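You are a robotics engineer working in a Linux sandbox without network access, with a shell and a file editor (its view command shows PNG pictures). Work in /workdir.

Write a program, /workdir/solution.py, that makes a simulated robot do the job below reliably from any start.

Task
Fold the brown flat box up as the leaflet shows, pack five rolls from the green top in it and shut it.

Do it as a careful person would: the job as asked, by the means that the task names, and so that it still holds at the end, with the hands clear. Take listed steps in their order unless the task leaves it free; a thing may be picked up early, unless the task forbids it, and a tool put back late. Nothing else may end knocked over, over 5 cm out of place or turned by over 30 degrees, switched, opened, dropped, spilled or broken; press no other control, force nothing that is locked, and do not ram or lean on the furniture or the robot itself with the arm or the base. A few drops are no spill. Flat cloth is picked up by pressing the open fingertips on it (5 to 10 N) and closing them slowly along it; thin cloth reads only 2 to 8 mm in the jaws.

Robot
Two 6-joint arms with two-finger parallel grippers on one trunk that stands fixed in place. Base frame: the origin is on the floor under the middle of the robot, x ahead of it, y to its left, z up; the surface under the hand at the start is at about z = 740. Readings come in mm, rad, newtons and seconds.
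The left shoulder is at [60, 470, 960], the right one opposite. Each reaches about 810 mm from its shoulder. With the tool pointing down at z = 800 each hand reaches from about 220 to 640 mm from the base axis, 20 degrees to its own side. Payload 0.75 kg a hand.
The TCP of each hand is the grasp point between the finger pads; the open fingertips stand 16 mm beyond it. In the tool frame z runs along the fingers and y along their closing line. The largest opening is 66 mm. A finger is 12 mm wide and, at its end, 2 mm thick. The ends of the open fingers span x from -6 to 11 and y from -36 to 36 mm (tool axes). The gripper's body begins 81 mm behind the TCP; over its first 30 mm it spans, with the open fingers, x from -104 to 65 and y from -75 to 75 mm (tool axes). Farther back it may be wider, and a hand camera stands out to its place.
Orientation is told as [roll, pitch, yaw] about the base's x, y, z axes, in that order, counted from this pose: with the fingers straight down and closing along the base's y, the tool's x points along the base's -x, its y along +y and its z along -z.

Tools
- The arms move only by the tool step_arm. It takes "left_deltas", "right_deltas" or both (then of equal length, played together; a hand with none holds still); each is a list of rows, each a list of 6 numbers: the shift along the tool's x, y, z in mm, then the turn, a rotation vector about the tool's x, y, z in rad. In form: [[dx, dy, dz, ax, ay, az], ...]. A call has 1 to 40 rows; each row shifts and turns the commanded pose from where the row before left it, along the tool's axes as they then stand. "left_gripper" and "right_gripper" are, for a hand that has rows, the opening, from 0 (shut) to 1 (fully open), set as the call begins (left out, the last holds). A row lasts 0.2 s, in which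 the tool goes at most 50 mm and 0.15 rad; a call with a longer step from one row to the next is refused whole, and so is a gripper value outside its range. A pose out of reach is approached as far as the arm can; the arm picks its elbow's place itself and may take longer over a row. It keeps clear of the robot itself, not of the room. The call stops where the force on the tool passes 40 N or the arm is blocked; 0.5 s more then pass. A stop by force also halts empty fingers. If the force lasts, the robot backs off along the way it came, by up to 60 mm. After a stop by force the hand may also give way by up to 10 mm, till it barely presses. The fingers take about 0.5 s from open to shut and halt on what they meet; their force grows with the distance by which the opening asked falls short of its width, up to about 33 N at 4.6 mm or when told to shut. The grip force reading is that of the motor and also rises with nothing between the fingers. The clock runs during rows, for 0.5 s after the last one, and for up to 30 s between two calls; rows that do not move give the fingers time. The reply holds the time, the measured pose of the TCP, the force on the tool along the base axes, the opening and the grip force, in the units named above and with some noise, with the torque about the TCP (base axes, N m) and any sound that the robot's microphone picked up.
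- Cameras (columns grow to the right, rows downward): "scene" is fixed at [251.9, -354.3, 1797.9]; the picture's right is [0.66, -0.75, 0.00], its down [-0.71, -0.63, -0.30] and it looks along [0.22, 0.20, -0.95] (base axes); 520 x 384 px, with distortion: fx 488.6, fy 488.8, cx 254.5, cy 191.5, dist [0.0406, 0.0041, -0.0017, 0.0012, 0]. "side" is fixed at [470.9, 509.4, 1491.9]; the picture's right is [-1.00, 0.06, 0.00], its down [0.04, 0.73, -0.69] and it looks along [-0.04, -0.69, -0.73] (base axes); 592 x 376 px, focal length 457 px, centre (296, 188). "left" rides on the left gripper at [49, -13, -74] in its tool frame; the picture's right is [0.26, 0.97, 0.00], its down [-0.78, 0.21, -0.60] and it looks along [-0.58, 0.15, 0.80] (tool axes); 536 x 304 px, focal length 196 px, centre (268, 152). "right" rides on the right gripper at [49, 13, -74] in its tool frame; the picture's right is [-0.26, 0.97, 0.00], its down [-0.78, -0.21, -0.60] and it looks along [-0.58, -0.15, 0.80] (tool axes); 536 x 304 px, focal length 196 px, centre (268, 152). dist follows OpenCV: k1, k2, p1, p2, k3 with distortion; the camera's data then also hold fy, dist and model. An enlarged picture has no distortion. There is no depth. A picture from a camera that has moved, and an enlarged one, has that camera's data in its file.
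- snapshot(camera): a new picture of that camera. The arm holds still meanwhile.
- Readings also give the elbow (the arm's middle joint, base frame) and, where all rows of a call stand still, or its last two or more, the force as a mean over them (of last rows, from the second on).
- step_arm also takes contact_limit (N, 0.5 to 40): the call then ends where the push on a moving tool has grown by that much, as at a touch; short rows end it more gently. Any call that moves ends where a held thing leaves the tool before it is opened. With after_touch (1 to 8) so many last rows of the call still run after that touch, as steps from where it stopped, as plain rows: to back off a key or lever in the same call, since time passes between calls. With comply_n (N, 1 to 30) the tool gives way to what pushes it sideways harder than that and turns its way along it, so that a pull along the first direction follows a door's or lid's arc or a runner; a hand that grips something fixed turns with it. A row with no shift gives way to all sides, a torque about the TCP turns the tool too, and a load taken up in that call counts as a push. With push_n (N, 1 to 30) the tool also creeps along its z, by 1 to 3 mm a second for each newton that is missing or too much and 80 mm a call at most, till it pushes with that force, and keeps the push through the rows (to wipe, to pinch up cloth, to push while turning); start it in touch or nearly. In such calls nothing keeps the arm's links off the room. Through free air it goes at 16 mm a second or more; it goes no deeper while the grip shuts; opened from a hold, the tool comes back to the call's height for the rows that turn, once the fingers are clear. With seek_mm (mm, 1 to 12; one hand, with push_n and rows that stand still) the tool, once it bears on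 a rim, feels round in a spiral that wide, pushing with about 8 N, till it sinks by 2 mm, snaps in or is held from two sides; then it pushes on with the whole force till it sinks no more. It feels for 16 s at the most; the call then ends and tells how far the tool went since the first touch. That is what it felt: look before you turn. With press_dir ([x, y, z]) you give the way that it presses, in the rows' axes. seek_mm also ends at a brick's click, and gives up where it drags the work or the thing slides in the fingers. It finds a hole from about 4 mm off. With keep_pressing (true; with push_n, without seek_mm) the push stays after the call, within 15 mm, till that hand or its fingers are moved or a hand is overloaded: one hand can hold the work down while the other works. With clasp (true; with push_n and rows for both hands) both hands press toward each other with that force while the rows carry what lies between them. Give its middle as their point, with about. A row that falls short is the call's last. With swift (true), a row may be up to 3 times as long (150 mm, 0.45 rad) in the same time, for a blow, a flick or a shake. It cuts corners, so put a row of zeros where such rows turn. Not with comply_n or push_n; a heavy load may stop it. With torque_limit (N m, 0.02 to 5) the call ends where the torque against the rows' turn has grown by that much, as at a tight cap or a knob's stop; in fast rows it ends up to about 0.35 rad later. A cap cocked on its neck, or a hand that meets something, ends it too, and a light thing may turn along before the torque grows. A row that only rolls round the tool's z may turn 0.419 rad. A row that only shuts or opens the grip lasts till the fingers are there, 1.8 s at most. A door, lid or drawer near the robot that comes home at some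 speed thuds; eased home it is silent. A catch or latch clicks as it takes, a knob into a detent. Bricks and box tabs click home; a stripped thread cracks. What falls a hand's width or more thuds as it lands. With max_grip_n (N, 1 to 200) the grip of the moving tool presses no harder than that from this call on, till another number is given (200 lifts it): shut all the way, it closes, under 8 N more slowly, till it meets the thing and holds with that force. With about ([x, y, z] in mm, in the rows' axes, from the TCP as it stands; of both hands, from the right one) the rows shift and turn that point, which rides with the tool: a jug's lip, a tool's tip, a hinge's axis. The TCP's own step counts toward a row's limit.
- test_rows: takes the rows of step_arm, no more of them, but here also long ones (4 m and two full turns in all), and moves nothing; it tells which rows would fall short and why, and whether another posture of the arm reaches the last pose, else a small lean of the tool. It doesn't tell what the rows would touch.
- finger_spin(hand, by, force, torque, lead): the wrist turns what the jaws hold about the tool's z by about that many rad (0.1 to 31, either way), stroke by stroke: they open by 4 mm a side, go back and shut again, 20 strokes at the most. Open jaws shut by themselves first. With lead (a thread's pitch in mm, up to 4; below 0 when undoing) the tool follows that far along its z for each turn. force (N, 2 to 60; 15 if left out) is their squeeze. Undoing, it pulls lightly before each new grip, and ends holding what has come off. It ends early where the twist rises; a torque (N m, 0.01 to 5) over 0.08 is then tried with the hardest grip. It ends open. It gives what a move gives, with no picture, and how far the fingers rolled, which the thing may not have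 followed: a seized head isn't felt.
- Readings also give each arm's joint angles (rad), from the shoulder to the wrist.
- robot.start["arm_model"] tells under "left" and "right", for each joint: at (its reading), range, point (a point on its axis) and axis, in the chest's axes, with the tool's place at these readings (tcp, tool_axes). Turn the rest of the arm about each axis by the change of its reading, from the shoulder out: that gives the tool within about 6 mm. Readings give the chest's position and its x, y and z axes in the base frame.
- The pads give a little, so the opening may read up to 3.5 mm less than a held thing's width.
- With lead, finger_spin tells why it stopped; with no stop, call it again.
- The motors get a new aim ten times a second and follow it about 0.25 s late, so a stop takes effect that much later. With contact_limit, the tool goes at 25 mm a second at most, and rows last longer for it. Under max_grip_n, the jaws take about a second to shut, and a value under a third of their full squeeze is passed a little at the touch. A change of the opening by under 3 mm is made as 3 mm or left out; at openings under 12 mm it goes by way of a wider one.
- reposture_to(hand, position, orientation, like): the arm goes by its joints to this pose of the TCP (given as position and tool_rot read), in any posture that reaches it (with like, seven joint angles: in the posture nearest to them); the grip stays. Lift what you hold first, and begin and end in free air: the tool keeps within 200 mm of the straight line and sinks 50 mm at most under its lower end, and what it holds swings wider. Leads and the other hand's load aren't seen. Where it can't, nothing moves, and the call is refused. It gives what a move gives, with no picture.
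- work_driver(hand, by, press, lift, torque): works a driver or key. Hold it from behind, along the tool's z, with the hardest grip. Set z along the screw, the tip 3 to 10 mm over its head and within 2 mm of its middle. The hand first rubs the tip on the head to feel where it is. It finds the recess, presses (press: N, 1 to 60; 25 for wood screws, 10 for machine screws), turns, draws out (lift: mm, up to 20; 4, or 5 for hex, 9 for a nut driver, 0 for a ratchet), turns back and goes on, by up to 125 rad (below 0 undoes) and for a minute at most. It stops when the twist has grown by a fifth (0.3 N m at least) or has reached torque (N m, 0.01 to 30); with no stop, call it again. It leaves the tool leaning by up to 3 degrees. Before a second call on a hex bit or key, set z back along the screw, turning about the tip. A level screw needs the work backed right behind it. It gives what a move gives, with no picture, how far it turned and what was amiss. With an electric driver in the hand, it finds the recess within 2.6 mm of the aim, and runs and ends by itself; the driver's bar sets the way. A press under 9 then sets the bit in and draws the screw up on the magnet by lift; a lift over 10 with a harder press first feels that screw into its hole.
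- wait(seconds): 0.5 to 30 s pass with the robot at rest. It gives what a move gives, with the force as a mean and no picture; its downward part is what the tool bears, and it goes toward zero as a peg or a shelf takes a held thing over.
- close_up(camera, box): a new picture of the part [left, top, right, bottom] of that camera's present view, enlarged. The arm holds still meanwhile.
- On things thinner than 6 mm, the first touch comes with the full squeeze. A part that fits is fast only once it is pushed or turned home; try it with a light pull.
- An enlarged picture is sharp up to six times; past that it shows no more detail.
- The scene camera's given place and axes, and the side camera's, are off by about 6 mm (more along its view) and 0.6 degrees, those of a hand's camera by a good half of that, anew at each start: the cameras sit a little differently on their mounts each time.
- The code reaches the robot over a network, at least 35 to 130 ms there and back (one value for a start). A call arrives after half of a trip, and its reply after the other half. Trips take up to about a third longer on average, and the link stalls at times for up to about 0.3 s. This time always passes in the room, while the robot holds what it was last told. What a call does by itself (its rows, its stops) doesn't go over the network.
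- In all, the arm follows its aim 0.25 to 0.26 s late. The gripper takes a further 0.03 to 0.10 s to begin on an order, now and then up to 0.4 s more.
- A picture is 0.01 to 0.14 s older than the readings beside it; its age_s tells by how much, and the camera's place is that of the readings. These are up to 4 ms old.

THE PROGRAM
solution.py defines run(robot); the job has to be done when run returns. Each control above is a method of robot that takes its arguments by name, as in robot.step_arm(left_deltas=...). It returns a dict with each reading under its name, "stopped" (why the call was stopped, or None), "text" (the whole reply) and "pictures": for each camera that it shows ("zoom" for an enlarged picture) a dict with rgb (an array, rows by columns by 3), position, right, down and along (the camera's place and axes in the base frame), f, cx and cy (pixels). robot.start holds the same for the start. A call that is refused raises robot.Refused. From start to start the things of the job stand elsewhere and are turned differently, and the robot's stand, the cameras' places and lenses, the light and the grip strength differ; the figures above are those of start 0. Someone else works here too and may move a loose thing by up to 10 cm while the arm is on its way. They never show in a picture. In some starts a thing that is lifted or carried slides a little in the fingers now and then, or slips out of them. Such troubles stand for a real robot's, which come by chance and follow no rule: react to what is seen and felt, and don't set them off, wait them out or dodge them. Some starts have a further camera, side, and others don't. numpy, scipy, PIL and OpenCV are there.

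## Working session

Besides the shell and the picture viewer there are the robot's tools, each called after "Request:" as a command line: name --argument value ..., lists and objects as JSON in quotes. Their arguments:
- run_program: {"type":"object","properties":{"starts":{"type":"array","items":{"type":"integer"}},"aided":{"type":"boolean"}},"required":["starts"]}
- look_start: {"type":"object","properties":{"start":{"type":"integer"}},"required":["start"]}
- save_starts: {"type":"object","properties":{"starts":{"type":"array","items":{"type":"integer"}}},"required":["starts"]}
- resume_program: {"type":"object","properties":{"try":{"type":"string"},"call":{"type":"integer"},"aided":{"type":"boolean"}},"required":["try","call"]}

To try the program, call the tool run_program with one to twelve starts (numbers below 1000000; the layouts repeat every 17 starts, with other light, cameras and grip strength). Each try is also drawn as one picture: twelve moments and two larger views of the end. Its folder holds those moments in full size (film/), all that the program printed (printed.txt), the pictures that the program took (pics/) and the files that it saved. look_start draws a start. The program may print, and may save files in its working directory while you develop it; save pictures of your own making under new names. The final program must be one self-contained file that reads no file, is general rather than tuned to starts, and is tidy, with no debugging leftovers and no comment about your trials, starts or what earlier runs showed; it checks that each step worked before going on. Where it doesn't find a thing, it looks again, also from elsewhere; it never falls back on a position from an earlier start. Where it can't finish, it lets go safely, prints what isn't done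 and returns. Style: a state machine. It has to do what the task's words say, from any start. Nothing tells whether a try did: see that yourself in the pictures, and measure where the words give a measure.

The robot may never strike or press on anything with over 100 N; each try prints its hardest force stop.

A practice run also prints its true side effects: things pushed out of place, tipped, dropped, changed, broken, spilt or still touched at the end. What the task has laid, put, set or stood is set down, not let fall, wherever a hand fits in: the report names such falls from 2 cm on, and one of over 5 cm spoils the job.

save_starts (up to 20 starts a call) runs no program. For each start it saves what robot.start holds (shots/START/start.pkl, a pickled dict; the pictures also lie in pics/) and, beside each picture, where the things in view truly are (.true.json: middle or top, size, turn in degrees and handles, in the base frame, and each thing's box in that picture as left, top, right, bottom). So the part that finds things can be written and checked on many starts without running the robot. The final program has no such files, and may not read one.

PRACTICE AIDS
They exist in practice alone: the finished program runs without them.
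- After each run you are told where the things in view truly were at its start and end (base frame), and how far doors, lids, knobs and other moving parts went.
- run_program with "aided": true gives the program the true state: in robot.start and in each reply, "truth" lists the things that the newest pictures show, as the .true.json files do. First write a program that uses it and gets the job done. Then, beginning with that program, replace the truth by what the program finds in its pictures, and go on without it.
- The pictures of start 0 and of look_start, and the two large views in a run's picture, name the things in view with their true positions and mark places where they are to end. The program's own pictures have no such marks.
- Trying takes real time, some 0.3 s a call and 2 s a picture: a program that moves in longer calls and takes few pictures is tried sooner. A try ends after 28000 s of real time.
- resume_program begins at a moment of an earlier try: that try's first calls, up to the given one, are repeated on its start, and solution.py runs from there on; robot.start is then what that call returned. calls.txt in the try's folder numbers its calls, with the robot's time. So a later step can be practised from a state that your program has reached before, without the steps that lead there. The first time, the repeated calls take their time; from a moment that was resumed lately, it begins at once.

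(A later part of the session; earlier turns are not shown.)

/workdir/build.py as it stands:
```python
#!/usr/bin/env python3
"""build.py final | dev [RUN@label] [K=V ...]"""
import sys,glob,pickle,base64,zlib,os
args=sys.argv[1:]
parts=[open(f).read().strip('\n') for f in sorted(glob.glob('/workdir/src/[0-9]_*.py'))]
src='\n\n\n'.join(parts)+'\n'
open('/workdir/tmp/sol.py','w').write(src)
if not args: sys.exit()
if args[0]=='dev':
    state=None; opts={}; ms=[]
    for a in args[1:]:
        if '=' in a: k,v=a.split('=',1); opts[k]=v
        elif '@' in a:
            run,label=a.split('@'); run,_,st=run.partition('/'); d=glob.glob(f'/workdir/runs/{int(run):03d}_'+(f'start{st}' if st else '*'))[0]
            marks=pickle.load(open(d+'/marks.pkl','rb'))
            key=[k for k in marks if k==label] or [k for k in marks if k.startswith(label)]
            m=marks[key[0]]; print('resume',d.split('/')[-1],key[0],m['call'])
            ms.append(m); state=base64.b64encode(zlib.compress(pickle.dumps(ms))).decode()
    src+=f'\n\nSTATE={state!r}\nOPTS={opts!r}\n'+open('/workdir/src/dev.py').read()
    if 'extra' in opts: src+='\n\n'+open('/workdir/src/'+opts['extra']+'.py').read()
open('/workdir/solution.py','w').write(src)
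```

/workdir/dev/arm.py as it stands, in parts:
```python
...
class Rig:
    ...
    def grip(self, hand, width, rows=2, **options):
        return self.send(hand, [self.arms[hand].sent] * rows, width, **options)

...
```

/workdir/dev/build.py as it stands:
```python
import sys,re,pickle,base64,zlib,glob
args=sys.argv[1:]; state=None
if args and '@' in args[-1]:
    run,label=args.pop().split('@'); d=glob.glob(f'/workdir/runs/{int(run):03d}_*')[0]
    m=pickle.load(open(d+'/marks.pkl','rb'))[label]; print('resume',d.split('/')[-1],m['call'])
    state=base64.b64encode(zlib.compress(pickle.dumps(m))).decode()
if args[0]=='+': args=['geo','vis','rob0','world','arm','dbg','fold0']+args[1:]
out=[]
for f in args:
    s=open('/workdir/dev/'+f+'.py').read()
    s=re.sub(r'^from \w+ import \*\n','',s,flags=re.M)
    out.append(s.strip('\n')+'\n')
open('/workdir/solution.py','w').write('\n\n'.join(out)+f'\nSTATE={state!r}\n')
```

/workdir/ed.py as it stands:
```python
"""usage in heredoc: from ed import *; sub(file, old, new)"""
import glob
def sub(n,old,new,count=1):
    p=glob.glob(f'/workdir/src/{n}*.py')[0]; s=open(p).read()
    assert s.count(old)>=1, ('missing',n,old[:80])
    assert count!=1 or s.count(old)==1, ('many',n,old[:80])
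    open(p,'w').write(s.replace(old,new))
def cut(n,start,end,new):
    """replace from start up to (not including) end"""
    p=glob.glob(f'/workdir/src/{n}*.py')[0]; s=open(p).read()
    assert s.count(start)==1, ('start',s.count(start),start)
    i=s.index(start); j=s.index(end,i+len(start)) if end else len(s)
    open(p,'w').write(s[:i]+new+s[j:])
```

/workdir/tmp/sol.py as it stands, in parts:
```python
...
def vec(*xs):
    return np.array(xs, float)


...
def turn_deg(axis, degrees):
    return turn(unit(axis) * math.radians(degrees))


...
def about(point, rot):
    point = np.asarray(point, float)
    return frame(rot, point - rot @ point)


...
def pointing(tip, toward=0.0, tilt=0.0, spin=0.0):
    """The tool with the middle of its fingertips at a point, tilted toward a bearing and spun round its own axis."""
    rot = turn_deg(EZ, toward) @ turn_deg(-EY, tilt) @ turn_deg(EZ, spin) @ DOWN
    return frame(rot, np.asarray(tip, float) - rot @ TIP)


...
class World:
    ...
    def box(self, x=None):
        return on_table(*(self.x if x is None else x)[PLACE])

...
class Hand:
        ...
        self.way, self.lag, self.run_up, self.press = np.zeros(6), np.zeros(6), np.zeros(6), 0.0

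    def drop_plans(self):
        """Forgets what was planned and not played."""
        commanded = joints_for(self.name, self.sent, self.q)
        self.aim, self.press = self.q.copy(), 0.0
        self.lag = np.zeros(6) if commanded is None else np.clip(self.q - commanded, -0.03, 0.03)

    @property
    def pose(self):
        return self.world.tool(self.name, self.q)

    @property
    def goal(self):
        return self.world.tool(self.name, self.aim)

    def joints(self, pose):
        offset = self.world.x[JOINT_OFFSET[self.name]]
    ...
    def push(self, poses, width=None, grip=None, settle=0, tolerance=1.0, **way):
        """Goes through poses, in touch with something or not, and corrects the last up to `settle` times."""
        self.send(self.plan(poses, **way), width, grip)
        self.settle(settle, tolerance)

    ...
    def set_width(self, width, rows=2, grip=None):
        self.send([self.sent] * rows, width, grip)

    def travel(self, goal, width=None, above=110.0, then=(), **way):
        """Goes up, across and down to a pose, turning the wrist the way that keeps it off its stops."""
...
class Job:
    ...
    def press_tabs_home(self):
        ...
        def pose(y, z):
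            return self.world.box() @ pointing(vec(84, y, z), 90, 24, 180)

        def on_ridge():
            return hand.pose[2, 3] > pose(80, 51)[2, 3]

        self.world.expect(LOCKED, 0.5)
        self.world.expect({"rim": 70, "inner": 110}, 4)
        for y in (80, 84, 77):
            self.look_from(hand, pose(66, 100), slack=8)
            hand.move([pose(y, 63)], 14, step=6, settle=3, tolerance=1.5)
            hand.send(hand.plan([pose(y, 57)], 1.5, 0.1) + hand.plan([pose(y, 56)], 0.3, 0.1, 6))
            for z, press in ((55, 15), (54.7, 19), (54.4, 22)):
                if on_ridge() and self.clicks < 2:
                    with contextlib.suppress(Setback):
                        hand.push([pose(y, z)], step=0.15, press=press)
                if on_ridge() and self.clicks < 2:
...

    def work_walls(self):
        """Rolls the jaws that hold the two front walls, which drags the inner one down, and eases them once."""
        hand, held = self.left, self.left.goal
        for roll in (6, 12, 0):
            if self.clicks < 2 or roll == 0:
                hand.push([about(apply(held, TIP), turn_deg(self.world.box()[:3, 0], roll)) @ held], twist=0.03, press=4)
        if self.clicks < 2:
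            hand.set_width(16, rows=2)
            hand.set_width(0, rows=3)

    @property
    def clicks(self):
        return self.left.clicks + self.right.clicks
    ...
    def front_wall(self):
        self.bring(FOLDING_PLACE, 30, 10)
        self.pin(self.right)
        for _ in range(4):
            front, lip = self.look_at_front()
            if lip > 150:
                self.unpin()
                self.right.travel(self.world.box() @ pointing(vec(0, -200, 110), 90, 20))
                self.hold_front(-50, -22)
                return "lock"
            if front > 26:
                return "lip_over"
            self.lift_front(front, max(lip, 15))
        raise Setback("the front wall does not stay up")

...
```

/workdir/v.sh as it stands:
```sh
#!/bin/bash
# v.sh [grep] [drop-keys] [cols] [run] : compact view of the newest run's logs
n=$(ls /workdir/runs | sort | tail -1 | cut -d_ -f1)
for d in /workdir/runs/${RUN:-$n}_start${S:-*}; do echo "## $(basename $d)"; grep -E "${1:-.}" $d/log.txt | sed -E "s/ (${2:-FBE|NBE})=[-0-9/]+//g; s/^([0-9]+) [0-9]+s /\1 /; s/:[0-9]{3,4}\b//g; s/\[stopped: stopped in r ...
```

```bash
cd /workdir; ./v.sh . "FBE|NBE" 140 | tail -n +4 | grep -v "park\|let_side" | head -70
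```

```text
532 pin L18 tip -1,198,111 miss -1,-2,1 w66 g0 F-10,9,-0 | FFE=89 FS=79 front=51 inner=56 NFE=87 NS=74 rim=44 box 399 -77 -1 
533 pin R19 tip -4,-71,90 miss -4,-3,-2 w46 g0 F-5,-4,4 | FS=79 front=51 inner=56 NS=74 rim=44 box 399 -77 -1 
534 pin R1 tip 0,-68,91 miss 0,0,-1 w46 g0 F-5,-5,4 | FS=79 front=51 inner=56 NS=74 rim=44 box 399 -77 -1 
535 pin R4 tip -2,-68,11 miss -2,0,-1 w46 g0 F-8,-5,6 | FS=79 front=51 inner=56 NS=74 rim=44 box 399 -77 -1 
536 pin R1 tip 2,-66,13 miss 2,2,0 w46 g0 F1,1,-6 | FS=79 front=51 inner=56 NS=74 rim=44 box 399 -77 -1 
537 pin R6 tip 2,-66,5 miss 2,2,2 w46 g0 F-1,6,30 | FS=79 front=51 inner=56 NS=74 rim=44 box 399 -77 -1 
538 look_at_front L19 tip -46,125,124 miss -1,1,-0 w66 g0 F-10,14,-1 | FS=79 front=51 inner=56 NFE=87 NS=74 rim=44 box 399 -78 0 
539 SEE left look_at_front ok box 398 -84 -0.8 err [-1.5 -6.4 -0.8] front=49/51 rim=40/44 inner=59/56 NS=89/74
=== MARK lip_over.539 real 8
540 roll_lip_over L15 tip -35,220,44 miss 0,-5,1 w4 g0 F-5,3,6 | FS=79 front=51 inner=56 NS=74 rim=44 box 399 -78 0 
541 unpin R6 tip 1,-66,99 miss 2,1,0 w46 g0 F-0,-1,-8 | FS=79 front=51 inner=56 NFE=86 NS=74 rim=44 box 399 -79 0 
542 hold_side R6 tip -114,-26,74 miss 2,-1,-1 w49 g0 F8,7,-6 | FFE=89 front=51 inner=56 NFE=86 NS=74 NW=1 rim=44 box 399 -79 0 
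543 hold_side R3 tip -116,-25,29 miss -0,0,-1 w49 g0 F3,1,3 | FFE=89 front=51 inner=56 NFE=86 NS=74 NW=1 rim=44 box 399 -79 0 
544 hold_side R1 tip -115,-26,28 miss 0,-1,-2 w49 g0 F6,7,-8 | FFE=89 front=51 inner=56 NFE=86 NS=74 NW=1 rim=44 box 399 -79 0 
545 hold_side R3 tip -103,-23,31 miss 2,2,1 w2 g33 F-8,-7,3 | front=51 inner=56 NFE=89 NS=92 NW=1 rim=44 box 403 -77 -1 
546 hold_side R3 tip -103,-24,29 miss 2,1,-0 w2 g33 F-0,-1,14 | front=51 inner=56 NFE=89 NS=92 NW=1 rim=44 box 403 -77 -1 
547 roll_lip_over L8 tip -36,125,50 miss -1,-2,3 w66 g0 F-7,9,6 | FFE=89 front=51 inner=56 NFE=89 NS=92 NW=1 rim=44 box 403 -77 -1 
548 roll_lip_over L1 tip -34,126,48 miss 1,-1,1 w66 g0 F-6,8,5 | FFE=89 front=51 inner=56 NFE=89 NS=92 NW=1 rim=44 box 403 -77 -1 
549 roll_lip_over L18 tip -32,60,50 miss 3,2,-1 w66 g0 F-9,17,8 | FFE=119 FS=83 front=90 inner=53 NFE=90 NS=92 rim=42 box 403 -78 -1 
550 roll_lip_over L1 tip -32,60,50 miss 3,2,-1 w66 g0 F-0,5,-8 | FFE=119 FS=83 front=90 inner=53 NFE=90 NS=92 rim=42 box 404 -78 -1 
551 roll_lip_over L3 tip -32,64,47 miss 3,2,-1 w46 g1 F-7,14,3 | FFE=96 FS=82 front=87 inner=54 NFE=91 NS=92 rim=43 box 406 -82 -2 
555 hold_side R10 tip 112,-25,72 miss -4,0,-3 w48 g0 F-14,-7,1 | FFE=88 FS=82 front=81 inner=57 NFE=88 NS=82 rim=44 box 404 -88 -2 
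556 hold_side R3 tip 114,-25,26 miss -2,-0,-4 w48 g0 F-1,-2,4 | FFE=88 FS=82 front=81 inner=57 NFE=88 NS=82 rim=44 box 404 -88 -2 
557 hold_side R1 tip 119,-22,35 miss 4,3,5 w48 g0 F-0,1,-7 | FFE=88 FS=82 front=81 inner=57 NFE=88 NS=82 rim=44 box 404 -89 -2 
558 hold_side R3 tip 109,-23,38 miss 4,2,8 w2 g33 F17,6,-0 | FFE=89 FS=92 front=80 inner=58 NFE=88 NS=82 rim=44 box 403 -91 -1 
562 SEE right roll_lip_over FAIL box 398 -84 -0.8 err [-5.5  5.6  0.2] front=90/79 rim=40/44 FS=89/82 NS=89/82
562 SEE right roll_lip_over ok box 401 -88 -0.8 err [-2.2  2.4  0.2] front=89/79 rim=38/44
563 lead L3 tip -48,67,49 miss 2,1,1 w38 g1 F3,-3,-4 | FFE=89 FS=83 front=80 inner=66 NFE=88 NS=83 rim=40 box 396 -88 0 
564 lead L3 tip -49,66,40 miss 1,-0,2 w36 g1 F-6,10,6 | FFE=89 FS=86 front=83 inner=75 NFE=89 NS=86 rim=48 box 395 -88 1 
565 lead L3 tip -51,70,27 miss -1,3,-4 w33 g1 F-6,12,6 | FFE=89 FS=88 front=87 inner=81 NFE=89 NS=88 rim=66 box 394 -86 1 
566 lead L3 tip -50,71,24 miss -0,2,-3 w29 g0 F-7,14,3 | FFE=89 FS=88 front=88 inner=82 NFE=89 NS=88 rim=69 box 393 -83 0 
567 lead L2 tip -51,72,23 miss -1,-1,-0 w21 g1 F-8,15,5 | FFE=90 FS=88 front=88 inner=88 NFE=90 NS=88 rim=73 box 394 -84 0 
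568 lead L2 tip -50,75,23 miss -0,-3,2 w9 g33 F-7,13,6 | FFE=90 FS=88 front=90 inner=109 NFE=90 NS=88 rim=69 box 394 -86 1 
569 squeeze L1 tip -48,74,20 miss 2,-4,0 w16 g0 F-2,2,3 | FFE=90 FS=88 front=90 inner=108 NFE=90 NS=88 rim=70 box 394 -85 1 
570 squeeze L1 tip -50,76,23 miss -0,-2,4 w16 g0 F9,-17,-6 | FFE=90 FS=88 front=90 inner=108 NFE=90 NS=88 rim=70 box 394 -85 1 
571 squeeze L3 tip -52,76,24 miss -2,-2,4 w8 g33 F6,-11,-1 | FFE=90 FS=88 front=90 inner=111 NFE=90 NS=88 rim=69 box 393 -85 0 
=== MARK lock.571 real 35
572 press_tabs_home R8 tip 82,68,98 miss -2,2,-2 w66 g0 F-16,-14,1 | FFE=90 FS=88 front=90 inner=111 NFE=90 NS=88 rim=69 box 393 -84 0 
573 SEE right press_tabs_home ok box 392 -90 -0.1 err [-0.7 -6.2 -0.1] rim=65/69
574 press_tabs_home R7 tip 83,81,62 miss -1,1,-1 w14 g0 F2,2,4 | FFE=90 FS=88 front=90 inner=111 NFE=90 NS=88 rim=69 box 393 -84 0 
575 press_tabs_home R1 tip 83,80,61 miss -1,0,-2 w14 g0 F17,15,-4 | FFE=90 FS=88 front=90 inner=111 NFE=90 NS=88 rim=69 box 392 -84 0 
576 press_tabs_home R1 tip 82,79,62 miss -2,-1,-1 w14 g0 F-16,-11,1 | FFE=90 FS=88 front=90 inner=111 NFE=90 NS=88 rim=69 box 392 -84 0 
577 press_tabs_home R1 tip 84,81,65 miss -0,1,2 w14 g0 F-16,-13,2 | FFE=90 FS=88 front=90 inner=111 NFE=90 NS=88 rim=69 box 392 -84 0 UP 743
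578 press_tabs_home R8 tip 83,82,57 miss -1,2,1 w14 g0 F-3,-0,13 | FFE=90 FS=88 front=90 inner=112 NFE=90 NS=88 rim=68 box 388 -87 -2 
579 press_tabs_home R7 tip 82,81,56 miss -2,1,1 w14 g0 F5,14,24 | FFE=90 FS=88 front=90 inner=112 NFE=90 NS=88 rim=68 box 388 -87 -2 
580 work_walls L4 tip -43,79,23 miss -3,-3,3 w9 g33 F-8,18,11 | FFE=90 FS=88 front=90 inner=107 NFE=90 NS=88 rim=73 box 388 -88 -2 
581 work_walls L4 tip -43,76,23 miss -3,-6,3 w10 g33 F-9,21,8 | FFE=90 FS=89 front=90 inner=105 NFE=90 NS=89 rim=76 box 390 -91 -1 
582 work_walls L7 tip -44,75,23 miss -3,-6,4 w8 g33 F12,-21,-0 | FFE=90 FS=88 front=90 inner=114 NFE=90 NS=88 rim=66 box 389 -90 -1 
583 work_walls L2 tip -44,75,23 miss -3,-6,4 w16 g2 F-1,1,-1 | FFE=90 FS=88 front=90 inner=105 NFE=90 NS=88 rim=68 box 389 -90 -1 
584 work_walls L3 tip -44,75,23 miss -3,-6,4 w8 g33 F-1,2,0 | FFE=90 FS=88 front=90 inner=111 NFE=90 NS=88 rim=69 box 389 -90 -1 
585 press_tabs_home R2 tip 82,79,56 miss -2,-1,1 w14 g0 F-2,9,26 | FFE=90 FS=88 front=90 inner=111 NFE=90 NS=88 rim=69 box 389 -90 -2 
586 work_walls L4 tip -44,76,23 miss -3,-5,4 w9 g33 F-5,11,8 | FFE=90 FS=88 front=90 inner=106 NFE=90 NS=88 rim=75 box 389 -90 -2 
587 work_walls L4 tip -44,75,22 miss -3,-6,3 w10 g33 F-9,20,9 | FFE=90 FS=89 front=90 inner=102 NFE=90 NS=89 rim=78 box 389 -91 -1 
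588 work_walls L7 tip -44,74,23 miss -3,-7,4 w8 g33 F11,-23,-4 | FFE=90 FS=88 front=90 inner=113 NFE=90 NS=88 rim=67 box 388 -91 -2 
589 work_walls L2 tip -45,76,22 miss -4,-5,3 w17 g2 F9,-18,-4 | FFE=90 FS=88 front=90 inner=107 NFE=90 NS=88 rim=69 box 388 -91 -2 
590 work_walls L3 tip -45,77,22 miss -4,-5,3 w9 g33 F5,-8,0 | FFE=90 FS=88 front=90 inner=111 NFE=90 NS=88 rim=70 box 387 -90 -3 
591 press_tabs_home R2 tip 82,78,57 miss -2,-2,2 w14 g0 F-5,-4,3 | FFE=90 FS=88 front=90 inner=110 NFE=90 NS=88 rim=70 box 387 -90 -3 [force
593 work_walls L4 tip -45,76,23 miss -0,-1,1 w9 g33 F-7,18,6 | FFE=90 FS=89 front=90 inner=106 NFE=90 NS=89 rim=74 box 388 -91 -2 
594 work_walls L4 tip -45,74,24 miss -0,-3,2 w10 g33 F-7,19,7 | FFE=90 FS=89 front=90 inner=104 NFE=90 NS=89 rim=76 box 389 -93 -1 UP 743 1 
595 work_walls L7 tip -48,75,23 miss -3,-2,1 w8 g33 F10,-17,-3 | FFE=90 FS=88 front=90 inner=111 NFE=90 NS=88 rim=69 box 387 -91 -1 UP 743 1
596 work_walls L2 tip -48,75,23 miss -3,-2,1 w16 g1 F-1,1,1 | FFE=90 FS=88 front=89 inner=98 NFE=90 NS=88 rim=70 box 385 -89 -3 
597 work_walls L3 tip -48,75,23 miss -3,-2,1 w9 g25 F-1,2,0 | FFE=90 FS=88 front=90 inner=109 NFE=90 NS=88 rim=70 box 387 -91 -1 
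598 press_tabs_home R6 tip 84,79,78 miss -0,-1,3 w14 g0 F-1,1,-7 | FFE=90 FS=88 front=90 inner=110 NFE=90 NS=88 rim=70 box 387 -91 -1 UP 743
599 press_tabs_home R8 tip 85,66,103 miss 1,-0,3 w66 g0 F18,14,-2 | FFE=90 FS=88 front=90 inner=110 NFE=90 NS=88 rim=70 box 387 -91 -1 UP 74
600 SEE right press_tabs_home ok box 386 -96 -1.4 err [-0.6 -5.5 -0.4] rim=62/70
601 press_tabs_home R7 tip 84,85,64 miss -0,1,1 w14 g0 F3,2,4 | FFE=90 FS=88 front=90 inner=110 NFE=90 NS=88 rim=70 box 387 -91 -1 UP 743 1 
602 press_tabs_home R1 tip 83,85,63 miss -1,1,0 w14 g0 F-13,-11,3 | FFE=90 FS=88 front=90 inner=110 NFE=90 NS=88 rim=70 box 387 -91 -1 UP 74
603 press_tabs_home R8 tip 82,85,59 miss -2,1,3 w14 g0 F-8,-5,13 | FFE=90 FS=88 front=90 inner=110 NFE=90 NS=88 rim=70 box 387 -91 -1 UP 743
604 press_tabs_home R7 tip 82,85,58 miss -2,1,3 w14 g0 F-0,6,26 | FFE=90 FS=88 front=90 inner=110 NFE=90 NS=88 rim=70 box 387 -91 -1 
605 work_walls L4 tip -43,80,22 miss -2,-2,0 w9 g25 F-12,23,5 | FFE=90 FS=88 front=90 inner=106 NFE=90 NS=88 rim=74 box 387 -91 -2 
```

```bash
cd /workdir; python3 - <<'E'
from ed import *
cut(6,'''    def work_walls(self):''','''    @property
    def clicks''','''    def work_walls(self):
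        """Rolls the jaws that hold the two front walls, which drags the inner one down, and takes a new grip."""
        hand, held = self.left, self.left.goal
        for roll in (6, 12, 17):
            if self.clicks < 2:
                hand.push([about(held[:3, 3], turn_deg(self.world.box()[:3, 0], roll)) @ held], twist=0.03, press=4)
        hand.set_width(20, rows=2)
        hand.push([held], twist=0.08)
        if self.clicks < 2:
            hand.set_width(0, rows=3)

''')
sub(6,'for y in (80, 84, 77):','for y in (79, 82, 76):')
E
./build.py dev 101@lock 098/14@front_wall.475 truth=0 stop=lid_flaps setbacks=2; cp -r src src_101
```

```text
resume 101_start14 lock.571 571
resume 098_start14 front_wall.475 475
```

Request:
resume_program --try "098_start14" --call 475 --aided true

```text
start 14: the program ran to its end; ended at 805 s after 31 calls; force stops 1, the hardest at 40 N; side effects: none; picture: runs/102_start14/film.png
truly, at the start (base frame, mm): brown flat box middle [433.0, -153.0, 741.0], turned 178.0 degrees; roll middle [395.0, 122.0, 750.0], turned -10.0 degrees; brown flat box inside top [433.0, -155.0, 743.0], turned 178.0 degrees; roll middle [313.0, 135.0, 750.0], turned -79.0 degrees; roll middle [551.0, 142.0, 750.0], turned 119.0 degrees; roll middle [476.0, 227.0, 750.0], turned 94.0 degrees; roll middle [361.0, 245.0, 750.0], turned -70.0 degrees; brown flat box right front ear middle [305.0, -40.0, 741.0], turned to -0.0 degrees (shut 90.0, open 0.0); brown flat box front wall middle [438.0, -45.0, 741.0], turned to -0.0 degrees (shut 90.0, open 0.0); brown flat box right side middle [300.0, -148.0, 741.0], turned to 0.0 degrees (shut 90.0, open 0.0); brown flat box wall top middle [439.0, -15.0, 741.0], turned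 to -0.0 degrees (shut 90.0, open 0.0); brown flat box inner wall middle [440.0, 14.0, 741.0], turned to -0.0 degrees (shut 90.0, open 0.0); brown flat box right back ear middle [296.0, -255.0, 741.0], turned to 0.0 degrees (shut 90.0, open 0.0); brown flat box back wall middle [429.0, -261.0, 741.0], turned to -0.0 degrees (shut 90.0, open 0.0); brown flat box left front ear middle [570.0, -51.0, 741.0], turned to -0.0 degrees (shut 90.0, open 0.0); brown flat box left side middle [566.0, -158.0, 741.0], turned to 0.0 degrees (shut 90.0, open 0.0)
truly, at the end (base frame, mm): brown flat box middle [379.0, -87.0, 742.0], turned 179.0 degrees; roll middle [280.0, 213.0, 750.0], turned 104.0 degrees; brown flat box inside top [379.0, -89.0, 743.0], turned 179.0 degrees; roll middle [409.0, 201.0, 750.0], turned -58.0 degrees; roll middle [537.0, 214.0, 750.0], turned 8.0 degrees; roll middle [476.0, 227.0, 750.0], turned 94.0 degrees; roll middle [361.0, 245.0, 750.0], turned -70.0 degrees; brown flat box left side middle [486.0, -89.0, 768.0], turned to 89.3 degrees (shut 90.0, open 0.0); brown flat box wall top middle [380.0, -9.0, 795.0], turned to 90.1 degrees (shut 90.0, open 0.0); brown flat box left front ear middle [457.0, -10.0, 768.0], turned to 89.6 degrees (shut 90.0, open 0.0); brown flat box front wall middle [380.0, -6.0, 768.0], turned to 89.5 degrees (shut 90.0, open 0.0); brown flat box left back ear middle [456.0, -167.0, 768.0], turned to 88.7 degrees (shut 90.0, open 0.0); brown flat box inner wall middle [380.0, -13.0, 768.0], turned to 89.1 degrees (shut 90.0, open 0.0); brown flat box right side middle [272.0, -86.0, 768.0], turned to 89.3 degrees (shut 90.0, open 0.0); brown flat box back wall middle [378.0, -196.0, 742.0], turned to -0.0 degrees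 (shut 90.0, open 0.0); brown flat box right back ear middle [301.0, -166.0, 768.0], turned to 87.0 degrees (shut 90.0, open 0.0)
truly, parts that move: brown flat box right front ear turns from 90 (shut) to 0 (open) degrees: -0 at the start, -0 to -0 on the way, -0 at the end; brown flat box front wall turns from 90 (shut) to 0 (open) degrees: -0 at the start, -0 to 90.6 on the way, 89.5 at the end; brown flat box right side turns from 90 (shut) to 0 (open) degrees: 0 at the start, 0 to 90.5 on the way, 89.3 at the end; brown flat box wall top turns from 90 (shut) to 0 (open) degrees: -0 at the start, -0 to 98.5 on the way, 90.1 at the end; brown flat box inner wall turns from 90 (shut) to 0 (open) degrees: -0 at the start, -0 to 109.9 on the way, 89.1 at the end; brown flat box right back ear turns from 90 (shut) to 0 (open) degrees: 0 at the start, 0 to 88.2 on the way, 87 at the end; brown flat box back wall turns from 90 (shut) to 0 (open) degrees: -0 at the start, -1.3 to 3.3 on the way, -0 at the end; brown flat box left front ear turns from 90 (shut) to 0 (open) degrees: -0 at the start, -0 to 89.6 on the way, 89.6 at the end
```

```bash
cd /workdir; ./v.sh . "FBE|NBE|FFE|NFE|FS|NS" 140 | tail -n +7 | grep -v "park\|let_side" | head -40
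```

```text
479 pin R4 tip -0,-68,12 miss -0,0,-0 w46 g0 F-7,-6,6 | front=90 inner=108 rim=70 box 379 -86 -1 
480 pin R6 tip 2,-65,5 miss 2,3,2 w46 g0 F-1,6,30 | front=90 inner=108 rim=70 box 379 -85 -1 
481 look_at_front L20 tip -47,122,127 miss -2,-2,3 w66 g0 F-9,14,-1 | front=90 inner=108 rim=70 box 379 -85 -1 
482 SEE left look_at_front ok box 377 -90 -1.4 err [-1.6 -4.6 -0.4] front=90/90 rim=81/70 inner=98/108
483 unpin R6 tip -1,-67,98 miss -0,3,0 w46 g0 F-1,-0,-8 | front=90 inner=108 rim=70 box 379 -86 -1 
484 front_wall R32 tip -1,-201,110 miss -1,-1,-0 w46 g0 F11,6,-6 | front=90 inner=108 rim=70 box 379 -86 -1 
485 hold_front L8 tip -51,76,80 miss -1,-2,3 w36 g0 F1,-3,4 | front=90 inner=108 rim=70 box 379 -86 -1 
486 SEE left hold_front ok box 377 -89 -1.1 err [-2.1 -3.5 -0.1] rim=76/70 inner=98/108
487 hold_front L5 tip -51,78,16 miss -1,-0,1 w36 g0 F-1,2,4 | front=90 inner=108 rim=70 box 379 -86 -1 
488 hold_front L2 tip -51,78,15 miss -1,-0,-0 w8 g33 F-2,5,7 | front=90 inner=110 rim=70 box 379 -87 -1 
=== MARK lock.488 real 13
489 press_tabs_home R32 tip 85,67,99 miss 1,1,-1 w66 g0 F-14,-13,1 | front=90 inner=110 rim=70 box 379 -87 -1 
490 SEE right press_tabs_home ok box 378 -93 -1.3 err [-1.5 -6.  -0.3] rim=64/70
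491 press_tabs_home R7 tip 84,79,61 miss -0,-0,-2 w14 g0 F-11,-10,3 | front=90 inner=110 rim=70 box 379 -87 -1 
492 press_tabs_home R1 tip 85,80,65 miss 1,1,2 w14 g0 F2,2,-7 | front=90 inner=110 rim=70 box 379 -87 -1 
493 press_tabs_home R1 tip 83,78,63 miss -1,-1,-0 w14 g0 F-1,-2,3 | front=90 inner=110 rim=70 box 379 -88 -1 
494 press_tabs_home R8 tip 83,80,59 miss -1,1,3 w14 g0 F-9,-6,17 | back=-1 front=90 inner=109 rim=71 box 379 -87 -1 
495 press_tabs_home R7 tip 83,79,59 miss -1,0,4 w14 g0 F7,12,27 | front=90 inner=108 rim=72 box 379 -87 -1 
496 work_walls L4 tip -51,81,14 miss -0,-2,-1 w9 g33 F-3,13,2 | front=90 inner=102 rim=79 box 379 -87 -1 
497 work_walls L4 tip -52,82,14 miss -1,-3,-2 w11 g33 F-7,21,4 | front=90 inner=96 rim=85 box 379 -88 -1 [heard: click, click]
498 work_walls L2 tip -56,83,12 miss -5,-2,-4 w20 g0 F-3,9,3 | front=90 inner=90 rim=89 box 379 -88 -1 
499 work_walls L3 tip -54,76,20 miss -3,-5,4 w20 g0 F7,-17,-6 | front=90 inner=89 rim=90 box 379 -88 -1 
500 press_tabs_home R4 tip 84,79,77 miss -0,0,2 w14 g0 F-0,0,-7 | front=90 inner=89 rim=90 box 379 -87 -1 
501 press_tabs_home R3 tip 81,22,110 miss -3,2,0 w14 g0 F13,11,-2 | front=90 inner=89 rim=90 box 379 -87 -1 
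502 let_front_go L2 tip -54,77,20 miss -3,-5,4 w34 g0 F-1,4,-0 | front=90 inner=89 rim=90 box 379 -87 -1 
503 let_front_go L3 tip -53,79,87 miss -2,-3,7 w34 g0 F-0,1,-6 | front=90 inner=89 rim=90 box 379 -87 -1 
504 look_at_front L8 tip -49,122,126 miss -4,-2,2 w66 g0 F10,-15,-2 | front=90 inner=89 rim=90 box 379 -87 -1 
505 SEE left look_at_front ok box 376 -92 -1.0 err [-2.9 -4.6 -0. ] front=89/90 rim=81/90 inner=98/89
=== MARK lid_flaps.505 real 29
SHOT end front=90 inner=89 rim=90 box 379 -87 -1 [[280.0, 213.0, 750.0, 0.0], [409.0, 201.0, 750.0, 0.0], [537.0, 214.0, 750.0, 0.0], [476.0
END real 30 offsets [ 1.1  0.3 -0.6 -0.6 -1.1  0. ] [ 0.8 -0.1  0.5 -3.5  0.6 -0.3]
```

```bash
cd /workdir; python3 - <<'E'
from ed import *
sub(6,'''                self.right.travel(self.world.box() @ pointing(vec(0, -200, 110), 90, 20))
''','''                self.right.travel(self.world.box() @ pointing(vec(84, -60, 110), 90, 24, 180))
''')
E
grep -n "click\|def step_arm" -A1 mock.py | head -20
```

```text
19:    def step_arm(s,**kw):
20-        s.n+=1; h='left' if 'left_deltas' in kw else 'right'; o='left' if h=='right' else 'right'
--
38:            if w<1 and f in('hold_front','click_tabs'): w=8
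39-            if w<1 and f in('bring','hold_side'): w=2
40:        T=s.T[h]; s.r.update({h+'_position':list(T[:3,3]),h+'_tool_rot':list(Rotation.from_matrix(T[:3,:3]@DOWN).as_euler('xyz')),h+'_joint angles':np.insert(s.q[h],2,0),h+'_width':w,'heard':'click' if site().startswith('click') else ''})
41-        return dict(s.r)
```

```bash
cd /workdir; sed -i "s/site().startswith('click')/site().startswith('work_walls')/; s/('hold_front','click_tabs')/('hold_front','work_walls','squeeze')/" mock.py; ./build.py; python3 mock.py 1 2 2>&1 | tail -3; ./build.py dev truth=0 setbacks=5
```

```text
2 calls 339; 
set_down:1691 joint jump 0.77 in 1
```

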